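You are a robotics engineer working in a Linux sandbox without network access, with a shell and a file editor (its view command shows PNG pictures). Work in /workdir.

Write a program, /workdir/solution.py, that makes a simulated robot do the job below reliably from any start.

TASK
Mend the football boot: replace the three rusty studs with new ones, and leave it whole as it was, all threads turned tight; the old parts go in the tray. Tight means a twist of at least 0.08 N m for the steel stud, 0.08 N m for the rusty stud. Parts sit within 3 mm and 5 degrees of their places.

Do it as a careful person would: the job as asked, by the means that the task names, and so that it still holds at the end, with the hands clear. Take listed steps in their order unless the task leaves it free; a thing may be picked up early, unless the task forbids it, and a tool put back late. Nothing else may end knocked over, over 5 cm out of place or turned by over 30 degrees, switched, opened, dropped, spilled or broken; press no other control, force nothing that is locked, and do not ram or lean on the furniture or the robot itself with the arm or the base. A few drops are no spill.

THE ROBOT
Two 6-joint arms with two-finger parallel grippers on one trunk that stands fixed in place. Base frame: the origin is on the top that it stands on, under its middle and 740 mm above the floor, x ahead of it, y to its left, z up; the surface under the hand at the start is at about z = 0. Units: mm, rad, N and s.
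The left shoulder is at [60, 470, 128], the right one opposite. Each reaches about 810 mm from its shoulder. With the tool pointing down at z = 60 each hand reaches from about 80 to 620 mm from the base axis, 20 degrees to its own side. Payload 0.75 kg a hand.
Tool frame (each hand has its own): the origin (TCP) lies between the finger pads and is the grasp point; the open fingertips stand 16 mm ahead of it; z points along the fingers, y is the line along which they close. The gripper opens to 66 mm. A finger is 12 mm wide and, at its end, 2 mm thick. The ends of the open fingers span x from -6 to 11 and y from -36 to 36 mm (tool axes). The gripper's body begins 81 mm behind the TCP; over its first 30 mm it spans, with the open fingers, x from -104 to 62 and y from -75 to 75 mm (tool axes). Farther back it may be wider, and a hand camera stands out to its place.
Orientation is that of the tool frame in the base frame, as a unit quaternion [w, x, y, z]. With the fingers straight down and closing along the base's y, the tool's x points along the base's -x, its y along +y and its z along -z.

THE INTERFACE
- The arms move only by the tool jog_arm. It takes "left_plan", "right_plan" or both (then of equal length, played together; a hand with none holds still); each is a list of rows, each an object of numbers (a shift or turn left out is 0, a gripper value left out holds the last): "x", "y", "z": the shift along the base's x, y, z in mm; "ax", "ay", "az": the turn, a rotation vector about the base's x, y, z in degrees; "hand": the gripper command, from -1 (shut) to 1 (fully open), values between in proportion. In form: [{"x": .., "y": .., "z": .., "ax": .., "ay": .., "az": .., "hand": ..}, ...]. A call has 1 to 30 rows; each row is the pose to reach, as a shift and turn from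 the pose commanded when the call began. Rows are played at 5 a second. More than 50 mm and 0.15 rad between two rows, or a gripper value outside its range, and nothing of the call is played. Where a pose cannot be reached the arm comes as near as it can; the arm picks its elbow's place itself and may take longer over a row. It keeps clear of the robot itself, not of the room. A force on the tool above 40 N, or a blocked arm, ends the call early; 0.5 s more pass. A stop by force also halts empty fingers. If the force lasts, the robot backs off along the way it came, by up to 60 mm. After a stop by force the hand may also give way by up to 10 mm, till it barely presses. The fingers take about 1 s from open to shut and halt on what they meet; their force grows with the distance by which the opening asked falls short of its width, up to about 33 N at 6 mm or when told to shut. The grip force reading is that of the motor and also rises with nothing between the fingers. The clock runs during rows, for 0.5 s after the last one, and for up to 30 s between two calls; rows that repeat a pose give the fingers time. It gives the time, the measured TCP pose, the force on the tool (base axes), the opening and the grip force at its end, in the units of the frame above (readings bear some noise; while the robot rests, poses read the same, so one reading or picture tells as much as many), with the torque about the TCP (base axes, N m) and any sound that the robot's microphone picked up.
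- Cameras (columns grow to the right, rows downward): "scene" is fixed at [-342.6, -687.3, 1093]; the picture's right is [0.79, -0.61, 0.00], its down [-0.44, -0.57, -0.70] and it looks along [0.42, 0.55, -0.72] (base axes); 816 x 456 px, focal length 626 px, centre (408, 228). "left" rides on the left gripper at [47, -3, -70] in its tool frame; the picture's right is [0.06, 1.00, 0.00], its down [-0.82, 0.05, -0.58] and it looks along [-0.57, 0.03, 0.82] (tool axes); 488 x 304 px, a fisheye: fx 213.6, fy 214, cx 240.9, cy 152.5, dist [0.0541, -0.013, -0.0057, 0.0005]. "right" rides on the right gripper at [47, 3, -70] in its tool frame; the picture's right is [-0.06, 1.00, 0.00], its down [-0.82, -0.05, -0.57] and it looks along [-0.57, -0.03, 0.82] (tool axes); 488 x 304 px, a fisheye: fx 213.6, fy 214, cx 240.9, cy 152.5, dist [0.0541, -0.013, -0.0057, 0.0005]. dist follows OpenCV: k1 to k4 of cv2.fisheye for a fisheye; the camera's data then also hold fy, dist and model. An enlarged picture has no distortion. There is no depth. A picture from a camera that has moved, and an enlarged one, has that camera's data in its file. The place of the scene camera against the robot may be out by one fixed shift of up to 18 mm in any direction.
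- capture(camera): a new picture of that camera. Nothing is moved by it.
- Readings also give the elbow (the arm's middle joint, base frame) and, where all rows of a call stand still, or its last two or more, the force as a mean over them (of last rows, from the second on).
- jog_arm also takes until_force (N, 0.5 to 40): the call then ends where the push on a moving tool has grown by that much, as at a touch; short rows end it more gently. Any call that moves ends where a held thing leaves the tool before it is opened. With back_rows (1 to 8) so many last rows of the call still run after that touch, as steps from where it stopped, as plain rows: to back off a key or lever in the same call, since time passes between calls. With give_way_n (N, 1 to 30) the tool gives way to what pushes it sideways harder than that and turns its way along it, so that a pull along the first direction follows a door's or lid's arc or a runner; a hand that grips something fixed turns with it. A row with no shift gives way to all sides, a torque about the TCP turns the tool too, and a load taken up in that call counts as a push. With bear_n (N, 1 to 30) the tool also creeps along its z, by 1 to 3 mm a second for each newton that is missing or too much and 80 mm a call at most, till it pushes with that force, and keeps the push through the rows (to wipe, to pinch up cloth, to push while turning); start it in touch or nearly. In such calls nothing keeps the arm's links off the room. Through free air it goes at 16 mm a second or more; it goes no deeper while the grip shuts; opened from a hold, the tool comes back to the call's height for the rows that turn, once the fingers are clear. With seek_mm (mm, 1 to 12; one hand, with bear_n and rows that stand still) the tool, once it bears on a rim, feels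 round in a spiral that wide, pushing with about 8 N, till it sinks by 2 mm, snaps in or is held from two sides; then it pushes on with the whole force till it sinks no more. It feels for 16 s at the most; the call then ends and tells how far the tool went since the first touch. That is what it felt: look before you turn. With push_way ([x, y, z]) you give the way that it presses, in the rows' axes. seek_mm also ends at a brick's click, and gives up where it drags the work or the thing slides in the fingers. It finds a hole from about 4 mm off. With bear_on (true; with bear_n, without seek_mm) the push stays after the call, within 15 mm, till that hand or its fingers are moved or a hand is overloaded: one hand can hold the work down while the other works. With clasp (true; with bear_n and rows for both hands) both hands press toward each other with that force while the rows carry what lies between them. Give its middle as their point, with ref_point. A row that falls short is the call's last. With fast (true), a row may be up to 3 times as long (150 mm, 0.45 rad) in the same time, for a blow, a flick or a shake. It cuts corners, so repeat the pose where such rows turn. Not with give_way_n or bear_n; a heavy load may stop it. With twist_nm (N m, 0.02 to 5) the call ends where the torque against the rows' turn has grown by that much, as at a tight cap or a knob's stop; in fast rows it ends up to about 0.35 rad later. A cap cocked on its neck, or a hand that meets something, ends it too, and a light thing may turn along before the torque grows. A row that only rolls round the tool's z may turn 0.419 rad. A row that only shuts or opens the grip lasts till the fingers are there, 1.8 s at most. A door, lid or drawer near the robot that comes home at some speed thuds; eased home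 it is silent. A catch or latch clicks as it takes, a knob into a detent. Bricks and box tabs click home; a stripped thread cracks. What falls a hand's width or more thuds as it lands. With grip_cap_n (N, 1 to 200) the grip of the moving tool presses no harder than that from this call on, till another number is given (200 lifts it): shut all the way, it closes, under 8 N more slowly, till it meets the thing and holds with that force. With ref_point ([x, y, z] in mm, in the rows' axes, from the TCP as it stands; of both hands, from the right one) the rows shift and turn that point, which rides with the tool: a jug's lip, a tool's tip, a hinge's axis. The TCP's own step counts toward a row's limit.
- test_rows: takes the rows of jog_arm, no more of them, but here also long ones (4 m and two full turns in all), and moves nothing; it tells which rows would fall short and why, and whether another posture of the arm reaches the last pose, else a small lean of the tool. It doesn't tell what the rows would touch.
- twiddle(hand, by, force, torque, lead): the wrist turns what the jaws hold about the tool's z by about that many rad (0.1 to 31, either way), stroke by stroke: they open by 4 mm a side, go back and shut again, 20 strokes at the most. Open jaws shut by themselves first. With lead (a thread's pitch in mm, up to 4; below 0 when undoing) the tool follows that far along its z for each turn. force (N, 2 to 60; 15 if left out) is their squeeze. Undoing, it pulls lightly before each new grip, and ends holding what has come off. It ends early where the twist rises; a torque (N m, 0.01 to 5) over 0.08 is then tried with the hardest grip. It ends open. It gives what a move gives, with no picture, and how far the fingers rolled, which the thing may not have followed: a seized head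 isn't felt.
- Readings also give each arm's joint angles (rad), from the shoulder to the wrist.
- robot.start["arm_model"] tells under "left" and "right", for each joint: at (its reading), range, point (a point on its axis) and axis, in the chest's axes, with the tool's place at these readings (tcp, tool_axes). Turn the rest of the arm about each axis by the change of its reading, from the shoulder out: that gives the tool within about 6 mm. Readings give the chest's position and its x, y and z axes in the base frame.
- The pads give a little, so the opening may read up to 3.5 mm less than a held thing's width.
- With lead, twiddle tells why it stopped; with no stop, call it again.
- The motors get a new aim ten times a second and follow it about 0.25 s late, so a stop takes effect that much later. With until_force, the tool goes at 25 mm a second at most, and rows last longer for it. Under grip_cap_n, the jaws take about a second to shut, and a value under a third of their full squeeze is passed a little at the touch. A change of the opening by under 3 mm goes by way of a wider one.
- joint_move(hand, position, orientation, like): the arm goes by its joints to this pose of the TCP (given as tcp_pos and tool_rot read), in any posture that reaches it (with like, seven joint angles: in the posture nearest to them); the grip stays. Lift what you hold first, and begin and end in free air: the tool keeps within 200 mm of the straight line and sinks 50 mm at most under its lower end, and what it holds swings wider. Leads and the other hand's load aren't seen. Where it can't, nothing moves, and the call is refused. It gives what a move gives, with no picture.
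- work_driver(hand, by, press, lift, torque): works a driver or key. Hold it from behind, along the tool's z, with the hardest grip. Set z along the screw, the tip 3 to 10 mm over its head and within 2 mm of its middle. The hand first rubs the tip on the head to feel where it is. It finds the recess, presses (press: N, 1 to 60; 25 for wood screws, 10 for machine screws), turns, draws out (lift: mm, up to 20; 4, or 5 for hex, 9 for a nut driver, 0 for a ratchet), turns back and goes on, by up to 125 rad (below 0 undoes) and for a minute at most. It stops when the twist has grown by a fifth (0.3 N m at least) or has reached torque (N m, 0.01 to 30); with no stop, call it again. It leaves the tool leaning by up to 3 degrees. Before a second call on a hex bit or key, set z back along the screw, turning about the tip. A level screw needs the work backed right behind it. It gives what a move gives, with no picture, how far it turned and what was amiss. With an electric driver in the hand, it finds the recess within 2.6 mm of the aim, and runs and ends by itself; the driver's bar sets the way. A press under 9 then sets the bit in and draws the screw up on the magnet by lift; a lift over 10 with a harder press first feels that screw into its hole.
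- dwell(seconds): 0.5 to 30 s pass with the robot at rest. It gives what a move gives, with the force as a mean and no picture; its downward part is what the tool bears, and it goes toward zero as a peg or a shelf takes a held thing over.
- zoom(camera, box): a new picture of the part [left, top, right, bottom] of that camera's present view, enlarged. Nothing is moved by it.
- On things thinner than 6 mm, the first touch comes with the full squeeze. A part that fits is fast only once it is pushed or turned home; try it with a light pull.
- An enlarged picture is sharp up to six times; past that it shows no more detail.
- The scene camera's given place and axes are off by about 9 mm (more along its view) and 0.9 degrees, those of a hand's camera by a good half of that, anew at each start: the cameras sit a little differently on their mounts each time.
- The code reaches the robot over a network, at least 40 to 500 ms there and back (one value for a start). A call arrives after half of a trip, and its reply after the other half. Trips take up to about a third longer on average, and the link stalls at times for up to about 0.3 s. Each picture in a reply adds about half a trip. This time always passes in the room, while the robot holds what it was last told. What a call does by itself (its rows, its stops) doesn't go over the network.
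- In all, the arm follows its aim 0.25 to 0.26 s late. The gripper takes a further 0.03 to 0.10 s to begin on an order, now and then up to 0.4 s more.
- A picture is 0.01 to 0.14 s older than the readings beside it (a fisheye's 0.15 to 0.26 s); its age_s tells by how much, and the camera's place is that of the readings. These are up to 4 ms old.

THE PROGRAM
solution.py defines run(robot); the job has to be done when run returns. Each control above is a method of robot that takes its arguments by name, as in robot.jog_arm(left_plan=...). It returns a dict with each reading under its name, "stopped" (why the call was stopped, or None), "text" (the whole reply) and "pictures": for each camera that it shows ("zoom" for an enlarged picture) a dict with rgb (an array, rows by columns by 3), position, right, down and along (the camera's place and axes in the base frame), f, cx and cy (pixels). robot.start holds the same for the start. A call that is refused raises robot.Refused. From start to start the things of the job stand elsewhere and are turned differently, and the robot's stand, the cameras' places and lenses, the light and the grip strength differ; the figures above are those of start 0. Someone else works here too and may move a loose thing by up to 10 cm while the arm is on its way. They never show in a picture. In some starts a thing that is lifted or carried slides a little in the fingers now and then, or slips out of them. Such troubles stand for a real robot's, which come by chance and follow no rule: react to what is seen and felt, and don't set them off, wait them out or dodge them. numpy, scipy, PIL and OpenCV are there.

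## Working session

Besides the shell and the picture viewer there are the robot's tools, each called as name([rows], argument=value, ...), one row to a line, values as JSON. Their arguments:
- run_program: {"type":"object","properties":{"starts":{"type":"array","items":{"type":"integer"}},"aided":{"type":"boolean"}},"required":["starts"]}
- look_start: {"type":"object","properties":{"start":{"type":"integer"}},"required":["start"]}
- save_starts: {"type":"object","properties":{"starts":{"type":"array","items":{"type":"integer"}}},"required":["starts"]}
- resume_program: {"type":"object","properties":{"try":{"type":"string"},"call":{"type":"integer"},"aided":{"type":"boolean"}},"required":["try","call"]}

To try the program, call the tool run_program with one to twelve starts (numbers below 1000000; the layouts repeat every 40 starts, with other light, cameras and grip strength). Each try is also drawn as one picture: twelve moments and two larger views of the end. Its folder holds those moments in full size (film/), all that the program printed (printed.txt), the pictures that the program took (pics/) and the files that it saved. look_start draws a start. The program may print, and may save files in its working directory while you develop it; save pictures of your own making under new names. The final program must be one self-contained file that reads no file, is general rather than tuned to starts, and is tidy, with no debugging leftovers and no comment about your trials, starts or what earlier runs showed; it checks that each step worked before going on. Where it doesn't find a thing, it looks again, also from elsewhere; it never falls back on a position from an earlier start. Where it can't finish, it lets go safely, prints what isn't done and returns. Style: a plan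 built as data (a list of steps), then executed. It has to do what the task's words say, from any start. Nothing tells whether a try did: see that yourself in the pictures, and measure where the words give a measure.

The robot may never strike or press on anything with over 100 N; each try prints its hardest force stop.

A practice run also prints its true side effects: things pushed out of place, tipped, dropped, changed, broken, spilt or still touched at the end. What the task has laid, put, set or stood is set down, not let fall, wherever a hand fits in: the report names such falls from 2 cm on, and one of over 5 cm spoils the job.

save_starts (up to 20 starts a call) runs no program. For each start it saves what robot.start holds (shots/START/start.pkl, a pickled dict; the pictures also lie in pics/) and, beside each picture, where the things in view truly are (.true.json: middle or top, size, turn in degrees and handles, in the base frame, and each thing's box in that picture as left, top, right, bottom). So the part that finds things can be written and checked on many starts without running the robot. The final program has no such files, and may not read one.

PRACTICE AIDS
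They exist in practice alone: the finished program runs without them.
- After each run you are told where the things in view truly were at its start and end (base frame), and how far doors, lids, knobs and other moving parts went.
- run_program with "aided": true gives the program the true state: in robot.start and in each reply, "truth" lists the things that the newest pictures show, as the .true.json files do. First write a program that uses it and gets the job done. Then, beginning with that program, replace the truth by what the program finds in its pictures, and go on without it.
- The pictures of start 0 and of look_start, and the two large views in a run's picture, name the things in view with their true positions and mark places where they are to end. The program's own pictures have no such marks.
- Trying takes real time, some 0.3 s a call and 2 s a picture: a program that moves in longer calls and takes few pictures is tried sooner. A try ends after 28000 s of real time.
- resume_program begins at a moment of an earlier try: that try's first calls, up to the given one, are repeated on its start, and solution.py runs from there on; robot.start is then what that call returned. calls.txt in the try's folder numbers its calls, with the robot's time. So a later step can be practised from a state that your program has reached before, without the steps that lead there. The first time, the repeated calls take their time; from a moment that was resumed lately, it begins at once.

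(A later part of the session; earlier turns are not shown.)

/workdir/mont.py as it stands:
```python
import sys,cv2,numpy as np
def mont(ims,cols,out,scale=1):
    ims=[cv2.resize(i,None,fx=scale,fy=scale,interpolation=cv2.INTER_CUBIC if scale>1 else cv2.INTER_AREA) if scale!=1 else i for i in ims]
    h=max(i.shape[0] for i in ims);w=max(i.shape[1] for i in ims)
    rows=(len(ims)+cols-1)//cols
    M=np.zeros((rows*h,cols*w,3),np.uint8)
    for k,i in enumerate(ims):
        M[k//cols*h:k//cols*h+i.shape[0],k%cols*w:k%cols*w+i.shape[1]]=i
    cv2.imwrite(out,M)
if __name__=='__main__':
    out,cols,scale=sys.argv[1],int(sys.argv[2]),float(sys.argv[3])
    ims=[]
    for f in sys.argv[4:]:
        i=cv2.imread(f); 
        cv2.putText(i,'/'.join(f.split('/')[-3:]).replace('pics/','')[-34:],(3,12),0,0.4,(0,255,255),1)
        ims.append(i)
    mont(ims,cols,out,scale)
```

```bash
cd /workdir; grep -n -m1 -B45 -A25 'no free way' runs/047_start347/log.txt | cut -c1-220;  grep -m1 -A22 'NaN' runs/047_start347/log.txt | cut -c1-200
```

```text
61-===== 135 t292 r step put_in r 2
62-138 t298 r held #29 0.87 [ 259.8 -129.7  201. ] tilt 0.2 band [ 0.8 -0.  12.3] slant -0.4 side -0.2 [('r', [263.0, -127.0, 201.0], -140.0, 0)]
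63-139 t298 r fix #30 0.87 [-0.  -0.7 -0.2  0.1 -0.4 -0.2] [0.52, 0.3, 0.3, 0.13, 0.24, 0.07]
64-142 t302 r held #31 0.86 [ 258.8 -129.2  182. ] tilt 0.4 band [ 0.8  0.  12.2] slant -0.3 side -0.2 [('r', [262.0, -126.0, 183.0], -140.0, 1)]
65-143 t302 r fix #32 0.83 [ 0.1 -0.2  0.   0.1 -0.2 -0.1] [0.45, 0.28, 0.32, 0.13, 0.26, 0.09]
66-145 t306 r at above [-0.2 -0.4 -0.4] q7 -0.52 w 17.4 F [-1.1 -1.4 -0.9] Mz 0.01 [('r', [263.0, -126.0, 173.0], -140.0, 1)]
67-146 t308 r at pressed [-0.4 -0.1 -0.3] q7 -0.52 w 17.6 F [ 1.  -0.2  9.4] Mz -0.00 [('r', [263.0, -125.0, 169.0], -139.0, 0)]
68-149 t312 r yield [0.2 0.3 0.3]
69-149 t312 r off [-0.2  0.1 -0.1]
70-151 t314 r at released [0. 0. 0.] q7 -0.52 w 32.3 F [0.6 0.7 0.3] Mz -0.01 [('r', [263.0, -125.0, 169.0], -139.0, 0)]
71-===== 152 t316 r step pick l [ 260. -129.  169.] -30
72-158 t328 l fix #33 0.86 [ 1.2 -0.1  0.6  0.4 -0.1  0. ] [0.7, 0.55, 0.33, 0.19, 0.25, 0.1]
73-161 t331 l fix #34 0.84 [ 0.1  0.  -0.   0.2 -0.1 -0.1] [0.61, 0.54, 0.29, 0.21, 0.24, 0.1]
74-163 t335 l at eased in [ 0.3 -0.2  0.2] q7 2.71 w 31.9 F [ 2.1 -4.1  1.2] Mz 0.01 [('r', [263.0, -125.0, 169.0], -139.0, 0)]
75-164 t336 l at gripped [0. 0. 0.] q7 2.71 w 19.9 F [ 1.2 -4.8 -0.5] Mz -0.03 [('r', [263.0, -125.0, 169.0], -139.0, 0)]
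76-164 t336 r TROUBLE the fingers missed the stud
77-167 t340 r plan unscrew l 5; lay_in_tray l; pick l [ 260. -129.  169.] -30; lay_in_tray l; unscrew r 1; put_in r 2; pick l [ 313. -185.  164.] -30; lay_in_tray l; pick r [ 218. -393.   13.] 0; put_in r 1; screw_in r 1
78-===== 167 t340 r step unscrew l 5
79-173 t359 l fix #35 0.88 [ 0.5  0.   0.6 -0.1 -0.1 -0. ] [0.92, 1.0, 0.51, 0.33, 0.35, 0.18]
80-175 t363 l at eased in [ 0.2 -0.2  0. ] q7 -2.80 w 31.7 F [ 3.8 -6.1  1.8] Mz 0.02 [('r', [311.0, 10.0, 164.0], -90.0, 0)]
81-198 t408 l aside [-0.  -0.4  5.7]
82-210 t433 l aside [-0.   0.2  4.6]
83-217 t447 l at pulled [0.3 0.3 8.7] q7 2.80 w 17.3 F [-3.9  5.4 -1.7] Mz 0.04 [('r', [311.0, 10.0, 178.0], -5.0, 1)]
84-220 t450 l held #36 0.85 [308.9   5.9 198.3] tilt 0.2 band [ 0.1  0.2 13.5] slant 0.5 side -0.3 [('r', [311.0, 10.0, 199.0], -5.0, 1)]
85-===== 220 t450 r step lay_in_tray l
86-223 t454 l wide #37
87-223 t454 l box tray 0.88 [400.5 202.6   1. ]
88-223 t454 l box block 0.00 False
89-224 t454 l held #38 0.84 [378.4 229.9 229.5] tilt 10.5 band [ 0.2  0.2 13.3] slant 0.5 side -0.3 [('r', [380.0, 234.0, 232.0], 17.0, 12)]
90-227 t463 l wide #39
91-227 t463 l traycheck 108 0 65 0
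92-230 t468 l at laid [-0.3 -0.9 -2.1] q7 0.66 w 17.3 F [-0.4  0.  -1.2] Mz 0.00 [('r', [403.0, 207.0, 17.0], -103.0, 1)]
93-232 t470 l at released [0. 0. 0.] q7 0.66 w 32.4 F [ 1.9 -1.3 -0.4] Mz 0.02 [('r', [403.0, 207.0, 17.0], -103.0, 0)]
94-237 t477 l wide #40
95-237 t477 l box tray 0.84 [399.6 201.1   0.1]
96-237 t477 l box block 0.00 False
97-238 t477 l stud #41 0.85 [400.2 201.7  15.7] tilt 0.0 [('r', [403.0, 207.0, 17.0], -103.0, 0)]
98-===== 238 t477 r step pick l [ 260. -129.  169.] -30
99-243 t489 l fix #42 0.80 [-0.1  0.4 -1.6 -0.1 -0.   0. ] [0.76, 0.65, 0.37, 0.19, 0.26, 0.15]
100-246 t492 l fix #43 0.80 [ 0.3  0.3 -0.5 -0.1 -0.2 -0.1] [0.71, 0.59, 0.34, 0.2, 0.26, 0.15]
101-250 t498 l at eased in [-0.1  0.2 -0.5] q7 -2.28 w 31.6 F [ 0.2 -0.6 -0.3] Mz -0.00 [('r', [263.0, -125.0, 169.0], -139.0, 0)]
102-252 t501 l at pulled [-0.5 -0.2  9.3] q7 -2.29 w 17.0 F [-1.7  7.1 -1.9] Mz 0.01 [('r', [263.0, -125.0, 178.0], -139.0, 0)]
103-255 t504 l held #44 0.85 [ 258.3 -129.1  199.1] tilt 0.4 band [ 1.2  0.2 12.2] slant -29.6 side 0.1 [('r', [262.0, -124.0, 199.0], -135.0, 0)]
104-===== 255 t504 r step lay_in_tray l
105-256 t504 l held #45 0.83 [ 258.4 -129.1  198.6] tilt 0.4 band [ 1.   0.2 12.6] slant -29.6 side 0.1 [('r', [262.0, -124.0, 199.0], -135.0, 0)]
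106:256 t504 r TROUBLE the left arm finds no free way
107-257 t515 r plan lay_in_tray l; unscrew r 1; put_in r 2; pick l [ 313. -185.  164.] -30; lay_in_tray l; pick r [ 218. -393.   13.] 0; put_in r 1; screw_in r 1; pick r [ 389. -240.   13.] -10; put_in r 5; screw_in l 5;
108-===== 257 t515 r step lay_in_tray l
109-258 t515 l held #46 0.80 [ 258.8 -129.3  197.5] tilt 0.5 band [ 1.   0.2 12.6] slant -29.6 side 0.1 [('r', [262.0, -123.0, 205.0], -135.0, 1)]
110-258 t515 r TROUBLE the left arm finds no free way
111-259 t530 r plan lay_in_tray l; unscrew r 1; put_in r 2; pick l [ 313. -185.  164.] -30; lay_in_tray l; pick r [ 218. -393.   13.] 0; put_in r 1; screw_in r 1; pick r [ 389. -240.   13.] -10; put_in r 5; screw_in l 5;
112-===== 259 t530 r step lay_in_tray l
113-260 t530 l held #47 0.83 [ 258.7 -129.   201. ] tilt 0.5 band [ 0.9  0.2 12.7] slant -29.6 side 0.1 [('r', [262.0, -124.0, 201.0], -135.0, 0)]
114-260 t530 r TROUBLE the left arm finds no free way
115-261 t546 r plan lay_in_tray l; unscrew r 1; put_in r 2; pick l [ 313. -185.  164.] -30; lay_in_tray l; pick r [ 218. -393.   13.] 0; put_in r 1; screw_in r 1; pick r [ 389. -240.   13.] -10; put_in r 5; screw_in l 5;
116-===== 261 t546 r step lay_in_tray l
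117-262 t546 l held #48 0.83 [ 258.6 -128.3  203.7] tilt 0.6 band [ 1.   0.2 12.6] slant -29.6 side 0.1 [('r', [261.0, -123.0, 204.0], -135.0, 0)]
118-262 t546 r TROUBLE the left arm finds no free way
119-263 t561 r plan lay_in_tray l; unscrew r 1; put_in r 2; pick l [ 313. -185.  164.] -30; lay_in_tray l; pick r [ 218. -393.   13.] 0; put_in r 1; screw_in r 1; pick r [ 389. -240.   13.] -10; put_in r 5; screw_in l 5;
120-===== 263 t561 r step lay_in_tray l
121-264 t561 l held #49 0.80 [ 258.5 -128.5  203.8] tilt 0.7 band [ 1.   0.2 12.6] slant -29.6 side 0.1 [('r', [261.0, -123.0, 204.0], -135.0, 0)]
122-264 t561 r TROUBLE the left arm finds no free way
123-265 t576 r plan lay_in_tray l; unscrew r 1; put_in r 2; pick l [ 313. -185.  164.] -30; lay_in_tray l; pick r [ 218. -393.   13.] 0; put_in r 1; screw_in r 1; pick r [ 389. -240.   13.] -10; put_in r 5; screw_in l 5;
124-===== 265 t576 r step lay_in_tray l
125-266 t576 l held #50 0.84 [ 258.  -128.5  204.4] tilt 0.6 band [ 1.   0.2 12.6] slant -29.6 side 0.1 [('r', [261.0, -123.0, 205.0], -135.0, 0)]
126-266 t576 r TROUBLE the left arm finds no free way
127-267 t590 r plan lay_in_tray l; unscrew r 1; put_in r 2; pick l [ 313. -185.  164.] -30; lay_in_tray l; pick r [ 218. -393.   13.] 0; put_in r 1; screw_in r 1; pick r [ 389. -240.   13.] -10; put_in r 5; screw_in l 5;
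128-===== 267 t590 r step lay_in_tray l
129-268 t590 l held #51 0.82 [ 257.9 -128.6  205.1] tilt 0.7 band [ 1.   0.2 12.5] slant -29.5 side 0.1 [('r', [261.0, -123.0, 205.0], -135.0, 0)]
130-268 t590 r TROUBLE the left arm finds no free way
131-269 t605 r plan lay_in_tray l; unscrew r 1; put_in r 2; pick l [ 313. -185.  164.] -30; lay_in_tray l; pick r [ 218. -393.   13.] 0; put_in r 1; screw_in r 1; pick r [ 389. -240.   13.] -10; put_in r 5; screw_in l 5;
271 t620 r TROUBLE NaN is not a number from 0 to 488
Traceback (most recent call last):
  File "solution.py", line 2177, in work
    self.execute(steps)
    ~~~~~~~~~~~~^^^^^^^
  File "solution.py", line 2162, in execute
    getattr(self, verb)(*arguments)
    ~~~~~~~~~~~~~~~~~~~^^^^^^^^^^^^
  File "solution.py", line 1845, in lay_in_tray
    tool = self.come_to_lay(arm, apply(room.tray, TRAY_PLACES))
  File "solution.py", line 1824, in come_to_lay
    self.see_held(arm)
    ~~~~~~~~~~~~~^^^^^
  File "solution.py", line 1676, in see_held
    shot = arm.look_at(apply(arm.tool, around(apply(arm.hold, STUD_MIDDLE * UP), 22)), 0, hide_load=False)
  File "solution.py", line 563, in look_at
    return self.picture(np.r_[middle - half, middle + half], hide_load)
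           ~~~~~~~~~~~~^^^^^^^^^^^^^^^^^^^^^^^^^^^^^^^^^^^^^^^^^^^^^^^^
  File "solution.py", line 546, in picture
    reply = self.robot.zoom(camera=self.name, box=[float(b) for b in box])
  File "solution.py", line 2219, in g
    r=f(**kw);s.n+=1;s.truth=r.get('truth',s.truth);s.time=r.get('time',s.time)
```

```bash
cd /workdir; for s in 281 303; do grep -B14 -A14 'not home' runs/047_start$s/log.txt | cut -c1-190; echo; done; grep -h -B3 -A2 '   !' runs/047_start{325,380}/log.txt | cut -c1-200; grep -h aside runs/047*/log.txt | head -20
```

```text
391 t605 r fix #76 0.84 [-0.2 -0.   0.1 -0.1  0.2 -0.1] [0.38, 0.36, 0.19, 0.2, 0.23, 0.11]
394 t608 r at above [0.  0.1 0.2] q7 0.96 w 17.1 F [1.1 1.9 0.5] Mz 0.01 [('s', [267.0, -130.0, 174.0], -17.0, 1)]
395 t610 r at pressed [-0.3 -0.3 -0.5] q7 0.96 w 17.3 F [-0.3 -0.6  8.7] Mz 0.03 [('s', [267.0, -130.0, 169.0], -17.0, 0)]
398 t612 r yield [0.1 0.2 0.1]
398 t612 r off [-0.2 -0.2 -0.7]
400 t614 r at released [0. 0. 0.] q7 0.96 w 32.5 F [-0.2  0.6 -0.5] Mz -0.01 [('s', [267.0, -130.0, 169.0], -17.0, 0)]
===== 401 t615 r step screw_in r 1
406 t624 r fix #77 0.81 [ 0.1  0.5  0.2 -0.1  0.1  0.1] [0.52, 0.71, 0.45, 0.28, 0.24, 0.16]
408 t627 r at eased in [ 0.3  0.2 -0.2] q7 -2.80 w 32.5 F [1.  0.9 2.1] Mz -0.02 [('s', [267.0, -130.0, 169.0], -17.0, 0)]
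450 t696 r at rolled [-1.2  1.3 -2.2] q7 1.36 w 17.7 F [ 1.9  1.4 -0.1] Mz -0.03 [('s', [267.0, -130.0, 164.0], 7.0, 0)]
457 t706 r at rolled [ 0.2  0.4 -0.3] q7 -1.83 w 17.3 F [2.9 3.5 0.2] Mz -0.19 [('s', [267.0, -130.0, 164.0], -17.0, 0)]
462 t710 r fix #78 0.75 [-0.5  0.4  0.4 -0.2 -0.9  0.1] [0.96, 1.07, 0.65, 0.38, 0.42, 0.21]
463 t710 r stud #79 0.74 [ 262.9 -129.8  165.2] tilt 0.8 [('s', [267.0, -130.0, 164.0], -17.0, 0)]
463 t710 r height [0.  0.1 1.7]
463 t710 r TROUBLE the stud is not home
464 t712 r plan pick r [ 221. -221.   15.] -10; put_in r 5; screw_in l 5; pick r [ 153. -296.   11.] -78; put_in r 2; screw_in r 2; screw_in r 1
===== 464 t712 r step pick r [ 221. -221.   15.] -10
469 t728 r stud #80 0.94 [ 220.3 -223.    14.1] tilt 0.0 [('s', [224.0, -223.0, 13.0], 12.0, 0)]
472 t730 r stud #81 0.95 [ 220.2 -223.2   14. ] tilt 0.1 [('s', [224.0, -223.0, 13.0], 12.0, 0)]
475 t734 r at eased in [-0.3  0.3  0.2] q7 2.31 w 32.1 F [-0.3  0.7 -0.7] Mz 0.02 [('s', [224.0, -223.0, 13.0], 12.0, 0)]
477 t736 r at pulled [-0.2 -0.9  8.8] q7 2.32 w 17.5 F [-0.3 -0.8 -3. ] Mz 0.01 [('s', [224.0, -224.0, 22.0], 12.0, 0)]
480 t738 r held #82 0.89 [ 220.5 -224.5   42.9] tilt 0.3 band [ 1.1 -0.2 12. ] slant -10.4 side 0.1 [('s', [224.0, -224.0, 43.0], 12.0, 0)]
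===== 480 t738 r step put_in r 5
483 t744 r held #83 0.76 [253.6  60.4 197.6] tilt 0.2 band [ 1.  -0.3 12.3] slant -10.3 side 0.2 [('s', [260.0, 60.0, 198.0], 16.0, 0)]
484 t744 r fix #84 0.78 [-0.4 -0.4  0.1  0.   0.2  0.1] [1.0, 0.45, 0.5, 0.2, 0.45, 0.16]
487 t747 r held #85 0.79 [255.1  60.1 183. ] tilt 0.4 band [ 1.  -0.2 12.2] slant -10.3 side 0.2 [('s', [262.0, 60.0, 183.0], 16.0, 1)]
488 t747 r fix #86 0.82 [-0.2 -0.2  0.2  0.1 -0.2 -0.1] [0.89, 0.32, 0.43, 0.15, 0.43, 0.13]
489 t749 r at above [ 0.6  0.5 -0. ] q7 2.65 w 17.5 F [3.4 8.2 1.5] Mz -0.00 [('s', [262.0, 61.0, 173.0], 16.0, 0)]
490 t751 r at pressed [-0.4 -0.1 -0.1] q7 2.65 w 17.5 F [2.1 6.6 3.1] Mz -0.02 [('s', [261.0, 60.0, 169.0], 15.0, 0)]

284 t474 r fix #57 0.82 [-0.1 -0.4 -0.3 -0.  -0.3  0.1] [1.0, 0.3, 0.43, 0.13, 0.45, 0.13]
285 t476 r at above [-0.2  0.8  0.2] q7 -0.61 w 17.4 F [0.8 2.1 1.2] Mz -0.01 [('s', [317.0, -129.0, 174.0], 108.0, 0)]
286 t478 r at pressed [ 0.2  0.1 -0.7] q7 -0.61 w 17.4 F [1.3 2.  8.8] Mz 0.01 [('s', [317.0, -130.0, 169.0], 108.0, 0)]
289 t481 r yield [0.1 0.1 0.2]
289 t481 r off [ 0.3  0.3 -0.9]
291 t483 r at released [0. 0. 0.] q7 -0.62 w 32.6 F [0.9 2.2 1. ] Mz 0.02 [('s', [317.0, -130.0, 169.0], 107.0, 0)]
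===== 292 t484 r step screw_in r 1
296 t490 r fix #58 0.84 [ 0.3  0.4 -0.  -0.3  0.2  0.3] [0.88, 1.11, 0.54, 0.42, 0.36, 0.19]
298 t493 r at eased in [-0.   0.3 -0.3] q7 -2.79 w 32.6 F [0.6 0.3 2.7] Mz 0.02 [('s', [317.0, -130.0, 169.0], 107.0, 0)]
341 t568 r at rolled [ 2.1 -1.2 -1.6] q7 1.72 w 17.4 F [1.6 2.7 1. ] Mz -0.02 [('s', [317.0, -130.0, 164.0], 108.0, 0)]
347 t577 r at rolled [-1.2  1.2  0.6] q7 -1.83 w 17.3 F [-0.7 -0.5 -1.7] Mz -0.25 [('s', [317.0, -130.0, 164.0], 92.0, 0)]
352 t582 r fix #59 0.77 [-0.7  0.3  0.5 -0.1 -0.9  0.3] [1.11, 1.34, 0.71, 0.42, 0.43, 0.29]
353 t582 r stud #60 0.72 [ 317.5 -127.8  165.9] tilt 0.8 [('s', [317.0, -130.0, 164.0], 92.0, 0)]
353 t582 r height [0.1 0.1 2.5]
353 t582 r TROUBLE the stud is not home
354 t583 r plan pick r [ 237. -281.   13.] -20; put_in r 5; screw_in l 5; pick r [ 375. -413.   11.] -78; put_in r 2; screw_in r 2; screw_in r 1
===== 354 t583 r step pick r [ 237. -281.   13.] -20
358 t593 r stud #61 0.90 [ 234.9 -281.1   13.2] tilt 0.0 [('s', [234.0, -283.0, 13.0], -36.0, 0)]
361 t596 r stud #62 0.89 [ 235.  -281.1   13.1] tilt 0.0 [('s', [234.0, -283.0, 13.0], -36.0, 0)]
363 t598 r at eased in [ 0.3 -0.7  0.3] q7 -1.62 w 32.7 F [ 0.6  0.3 -0.7] Mz 0.02 [('s', [234.0, -283.0, 13.0], -36.0, 0)]
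365 t601 r at pulled [-0.9 -0.8  8.5] q7 -1.66 w 17.5 F [ 0.3 -0.6 -2.7] Mz -0.04 [('s', [233.0, -285.0, 22.0], -35.0, 1)]
368 t603 r held #63 0.85 [ 234.3 -283.    42.7] tilt 0.2 band [ 1.7 -0.1 11. ] slant -19.9 side 0.4 [('s', [233.0, -285.0, 43.0], -35.0, 1)]
===== 368 t603 r step put_in r 5
373 t616 r held #64 0.77 [310.2  62.5 198.5] tilt 0.3 band [ 1.4 -0.1 11.5] slant -19.9 side 0.4 [('s', [311.0, 60.0, 198.0], 52.0, 1)]
374 t616 r fix #65 0.94 [-0.8 -0.  -0.2 -0.2  0.1 -0.2] [1.91, 1.89, 0.82, 0.66, 0.72, 0.33]
377 t619 r held #66 0.75 [309.9  62.3 183.2] tilt 0.2 band [ 1.4 -0.1 11.4] slant -19.9 side 0.4 [('s', [311.0, 60.0, 183.0], 52.0, 0)]
378 t619 r fix #67 0.92 [-0.   0.5  0.1 -0.6 -0.1 -0.1] [1.72, 1.3, 0.76, 0.49, 0.71, 0.26]
380 t622 r at above [-0.2  0.2  0.3] q7 2.70 w 17.5 F [ 1.1  2.7 -0.1] Mz 0.04 [('s', [311.0, 60.0, 173.0], 52.0, 0)]
381 t624 r at pressed [0.2 0.4 1.9] q7 2.70 w 17.5 F [0.7 2.2 1.2] Mz -0.01 [('s', [311.0, 60.0, 171.0], 52.0, 0)]

535 t868 l held #84 0.76 [308.   58.8 180.3] tilt 3.8 band [ 3.3 -0.2 10.8] slant -86.5 side -0.1 [('s', [312.0, 59.0, 181.0], 175.0, 1)]
536 t868 l fix #85 0.89 [ 0.2 -0.1  0.7  0.1 -0.6  0. ] [0.56, 0.34, 0.63, 0.14, 0.25, 0.14]
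541 t873 l at above [ 1.1 -0.9 -0.1] q7 1.05 w 17.6 F [ 2.5 -1.4  0. ] Mz -0.05 [('s', [313.0, 60.0, 173.0], 175.0, 3)]
   ! 542 jog_arm stopped in row 4 (left hand): the force on the tool passed its limit at 40 N (the readings are from after the stop); the commanded pose is now the measured one []
543 t876 l at pressed [ 0.5  0.1 -0. ] q7 1.05 w 17.6 F [ 0.1 -0.9 -1. ] Mz 0.01 [('s', [311.0, 60.0, 169.0], 175.0, 0)]
546 t878 l yield [0.1 0.1 0. ]
--
269 t446 r fix #42 0.88 [-0.   0.1 -0.2 -0.1  0.3 -0.1] [0.97, 1.1, 0.81, 0.51, 0.51, 0.16]
272 t449 r at above [-0.1 -0.7 -0.5] q7 1.03 w 17.3 F [1.1 2.1 0.1] Mz -0.01 [('r', [263.0, -76.0, 173.0], 130.0, 0)]
273 t451 r at pressed [0.3 0.4 2.4] q7 1.03 w 17.2 F [0.8 0.7 0.8] Mz 0.00 [('r', [263.0, -75.0, 172.0], 130.0, 0)]
   ! 274 jog_arm stopped in row 1 (right hand): the force on the tool passed its limit at 40 N (the readings are from after the stop); the commanded pose is now the measured one []
277 t454 r yield [0.1 0.3 1.4]
277 t454 r off [ 0.6  0.4 -0.6]
415 t690 r aside [-1.8  0.7  3.7]
243 t431 r aside [2.8 3.2 0.3]
472 t748 r plan lay_aside r
===== 472 t748 r step lay_aside r
198 t408 l aside [-0.  -0.4  5.7]
210 t433 l aside [-0.   0.2  4.6]
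===== 314 t966 r step lay_aside l
```

```bash
cd /workdir; grep -l 'plan lay_aside' runs/047*/log.txt; for r in $(grep -l 'plan lay_aside' runs/047*/log.txt); do grep -B14 -A22 -m1 'plan lay_aside' $r | cut -c1-190; done; grep -h ' height' runs/04[0145]*/log.txt | awk '{print $NF}' | tr -d ']' | sort -n | uniq -c | awk '{printf "%s:%s ",$2,$1}'; echo; grep -h ' height' runs/04[67]*/log.txt | awk '{print $NF}' | tr -d ']' | sort -n | uniq -c | awk '{printf "%s:%s ",$2,$1}'; echo; for s in 281 303; do grep -B4 ' height' runs/047_start$s/log.txt | tail -5 | cut -c1-170; done; python3 mont.py m.png 2 1.6 runs/047_start281/d/07[89]* runs/047_start303/d/0{59,60}*
```

```text
runs/047_start325/log.txt
401 t625 r fix #65 0.95 [ 0.1  0.1 -0.1 -0.1 -0.1  0.1] [0.66, 0.53, 0.21, 0.21, 0.26, 0.11]
404 t628 r at eased in [-0.2 -0.8 -0.1] q7 -2.80 w 32.3 F [-1.  -0.9 -1.7] Mz -0.01 [('s', [263.0, -75.0, 169.0], 102.0, 0)]
447 t700 r at rolled [-0.9  1.5 -0.9] q7 1.59 w 17.5 F [-0.5  0.5  2.5] Mz 0.05 [('s', [263.0, -75.0, 164.0], 106.0, 0)]
452 t709 r at rolled [ 1.2  0.2 -0.6] q7 -1.83 w 17.6 F [-1.5 -2.5  0.9] Mz -0.27 [('s', [263.0, -75.0, 164.0], 88.0, 0)]
457 t713 r fix #66 0.88 [ 0.  -0.   0.1 -0.   0.1 -0.1] [0.64, 0.47, 0.22, 0.19, 0.28, 0.11]
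458 t713 r stud #67 0.89 [259.3 -75.1 164.3] tilt 0.1 [('s', [263.0, -75.0, 164.0], 88.0, 0)]
458 t713 r height [ 0.1 -0.   0.4]
458 t713 r plan pick r [ 401. -385.   10.] 114
===== 458 t713 r step pick r [ 401. -385.   10.] 114
463 t740 r stud #68 0.91 [ 401.  -385.1    9.2] tilt 113.8 [('s', [407.0, -385.0, 10.0], -126.0, 114)]
466 t742 r stud #69 0.93 [ 400.9 -385.1    9. ] tilt 113.6 [('s', [407.0, -385.0, 10.0], -126.0, 114)]
467 t744 r at eased in [ 0.1  0.7 -0. ] q7 0.27 w 32.4 F [ 0.1 -0.3  1.1] Mz -0.00 [('s', [407.0, -385.0, 10.0], -126.0, 114)]
469 t746 r at pulled [-0.5 -0.4  8.2] q7 0.26 w 17.1 F [ 0.5  0.9 -2. ] Mz 0.01 [('s', [406.0, -385.0, 18.0], -128.0, 114)]
472 t748 r held #70 0.87 [ 400.1 -384.9   38.7] tilt 113.6 band [ 3.  -0.  10.7] slant 113.9 side -0.2 [('s', [406.0, -385.0, 40.0], -128.0, 114)]
472 t748 r plan lay_aside r
===== 472 t748 r step lay_aside r
473 t748 r held #71 0.86 [ 400.2 -384.9   38.7] tilt 113.6 band [ 2.9 -0.1 10.7] slant 113.8 side -0.3 [('s', [406.0, -385.0, 41.0], -128.0, 114)]
478 t770 r at laid [-0.2 -1.2  0.5] q7 -2.56 w 17.1 F [1.2 1.5 0.7] Mz 0.01 [('s', [125.0, -1.0, 10.0], 103.0, 114)]
480 t771 r at released [0. 0. 0.] q7 -2.56 w 32.3 F [ 0.  -1.9 -0.5] Mz 0.00 [('s', [125.0, -1.0, 10.0], 103.0, 114)]
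485 t776 r wide #72
485 t776 r box tray 0.00 False
485 t776 r box block 0.00 False
486 t776 r stud #73 0.88 [121.   -0.6  11.9] tilt 113.9 [('s', [125.0, -1.0, 10.0], 103.0, 114)]
486 t776 r plan drag r [121.  -1.  12.] T[-0. -0. -1.] [19.5 -4.2  0.   0.   0.  23.7]
===== 486 t776 r step drag r [121.  -1.  12.] T[-0. -0. -1.] [19.5 -4.2  0.   0.   0.  23.7]
491 t809 r stud #74 0.92 [120.3  -1.   11.6] tilt 113.9 [('s', [125.0, -1.0, 10.0], 103.0, 114)]
494 t812 r stud #75 0.90 [120.1  -1.   11.4] tilt 113.9 [('s', [125.0, -1.0, 10.0], 103.0, 114)]
495 t813 r at eased in [ 0.5  0.4 -0.7] q7 0.59 w 34.8 F [ 0.1 -0.2  1.6] Mz 0.01 [('s', [125.0, -1.0, 10.0], 103.0, 114)]
496 t816 r at pinched [-0.2 -1.5 -2.9] q7 0.60 w 18.3 F [-0.1 -1.5  1. ] Mz -0.00 [('s', [126.0, -3.0, 10.0], 101.0, 114)]
498 t818 r at dragged [-0.3 -0.6  1.3] q7 0.14 w 18.3 F [ 1.3  4.7 -1.3] Mz 0.04 [('s', [146.0, -7.0, 14.0], 125.0, 114)]
507 t830 r wide #76
507 t830 r box tray 0.00 False
507 t830 r box block 0.61 [ 309.1 -286.1    0. ]
508 t830 r stud #77 0.83 [142.8  -6.6  11. ] tilt 113.9 [('s', [146.0, -7.0, 10.0], 127.0, 114)]
510 t830 r stud #78 0.52 [205.  155.   13.2] tilt 90.0 []
510 t830 r plan pick l [143.  -7.  11.] -90; put_in l 5; screw_in l 5
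===== 510 t830 r step pick l [143.  -7.  11.] -90
-0.1:1 :7 0.1:7 0.2:14 0.3:15 0.4:25 0.5:21 0.6:12 0.7:12 0.8:2 0.9:4 1.1:1 1.3:1 
-0.2:1 -0.1:1 :3 0.1:5 0.2:8 0.3:9 0.4:16 0.5:11 0.7:7 0.8:1 0.9:5 1.1:1 1.2:1 1.7:1 2.5:1 
669 t1004 r at eased in [-0.1  0.3 -0.4] q7 -2.79 w 32.5 F [0.3 0.7 1.1] Mz 0.01 [('s', [267.0, -130.0, 164.0], -17.0, 0)]
679 t1014 r at rolled [-2.1  1.2  0.7] q7 -1.83 w 17.2 F [ 0.8  0.8 -1.8] Mz -0.18 [('s', [267.0, -130.0, 164.0], -17.0, 0)]
684 t1018 r fix #101 0.86 [-0.2  0.8  0.1 -0.4 -0.1  0.2] [0.9, 1.1, 0.63, 0.4, 0.4, 0.21]
685 t1018 r stud #102 0.76 [ 263.  -129.8  164.8] tilt 0.4 [('s', [267.0, -130.0, 164.0], -17.0, 0)]
685 t1018 r height [0.1 0.2 0.9]
557 t888 r at eased in [ 0.4  0.4 -0.6] q7 -2.79 w 32.6 F [0.1 0.8 2.3] Mz 0.01 [('s', [317.0, -130.0, 164.0], 92.0, 0)]
567 t899 r at rolled [-3.7  2.1  0.5] q7 -1.82 w 17.2 F [0.3 1.4 0.6] Mz -0.22 [('s', [317.0, -130.0, 164.0], 92.0, 0)]
572 t904 r fix #82 0.93 [-0.3  0.1 -0.3 -0.4  0.  -0.2] [1.16, 1.38, 0.69, 0.45, 0.45, 0.3]
573 t904 r stud #83 0.84 [ 317.6 -127.6  165.3] tilt 0.4 [('s', [317.0, -130.0, 164.0], 92.0, 0)]
573 t904 r height [ 0.1 -0.1  1.1]
```

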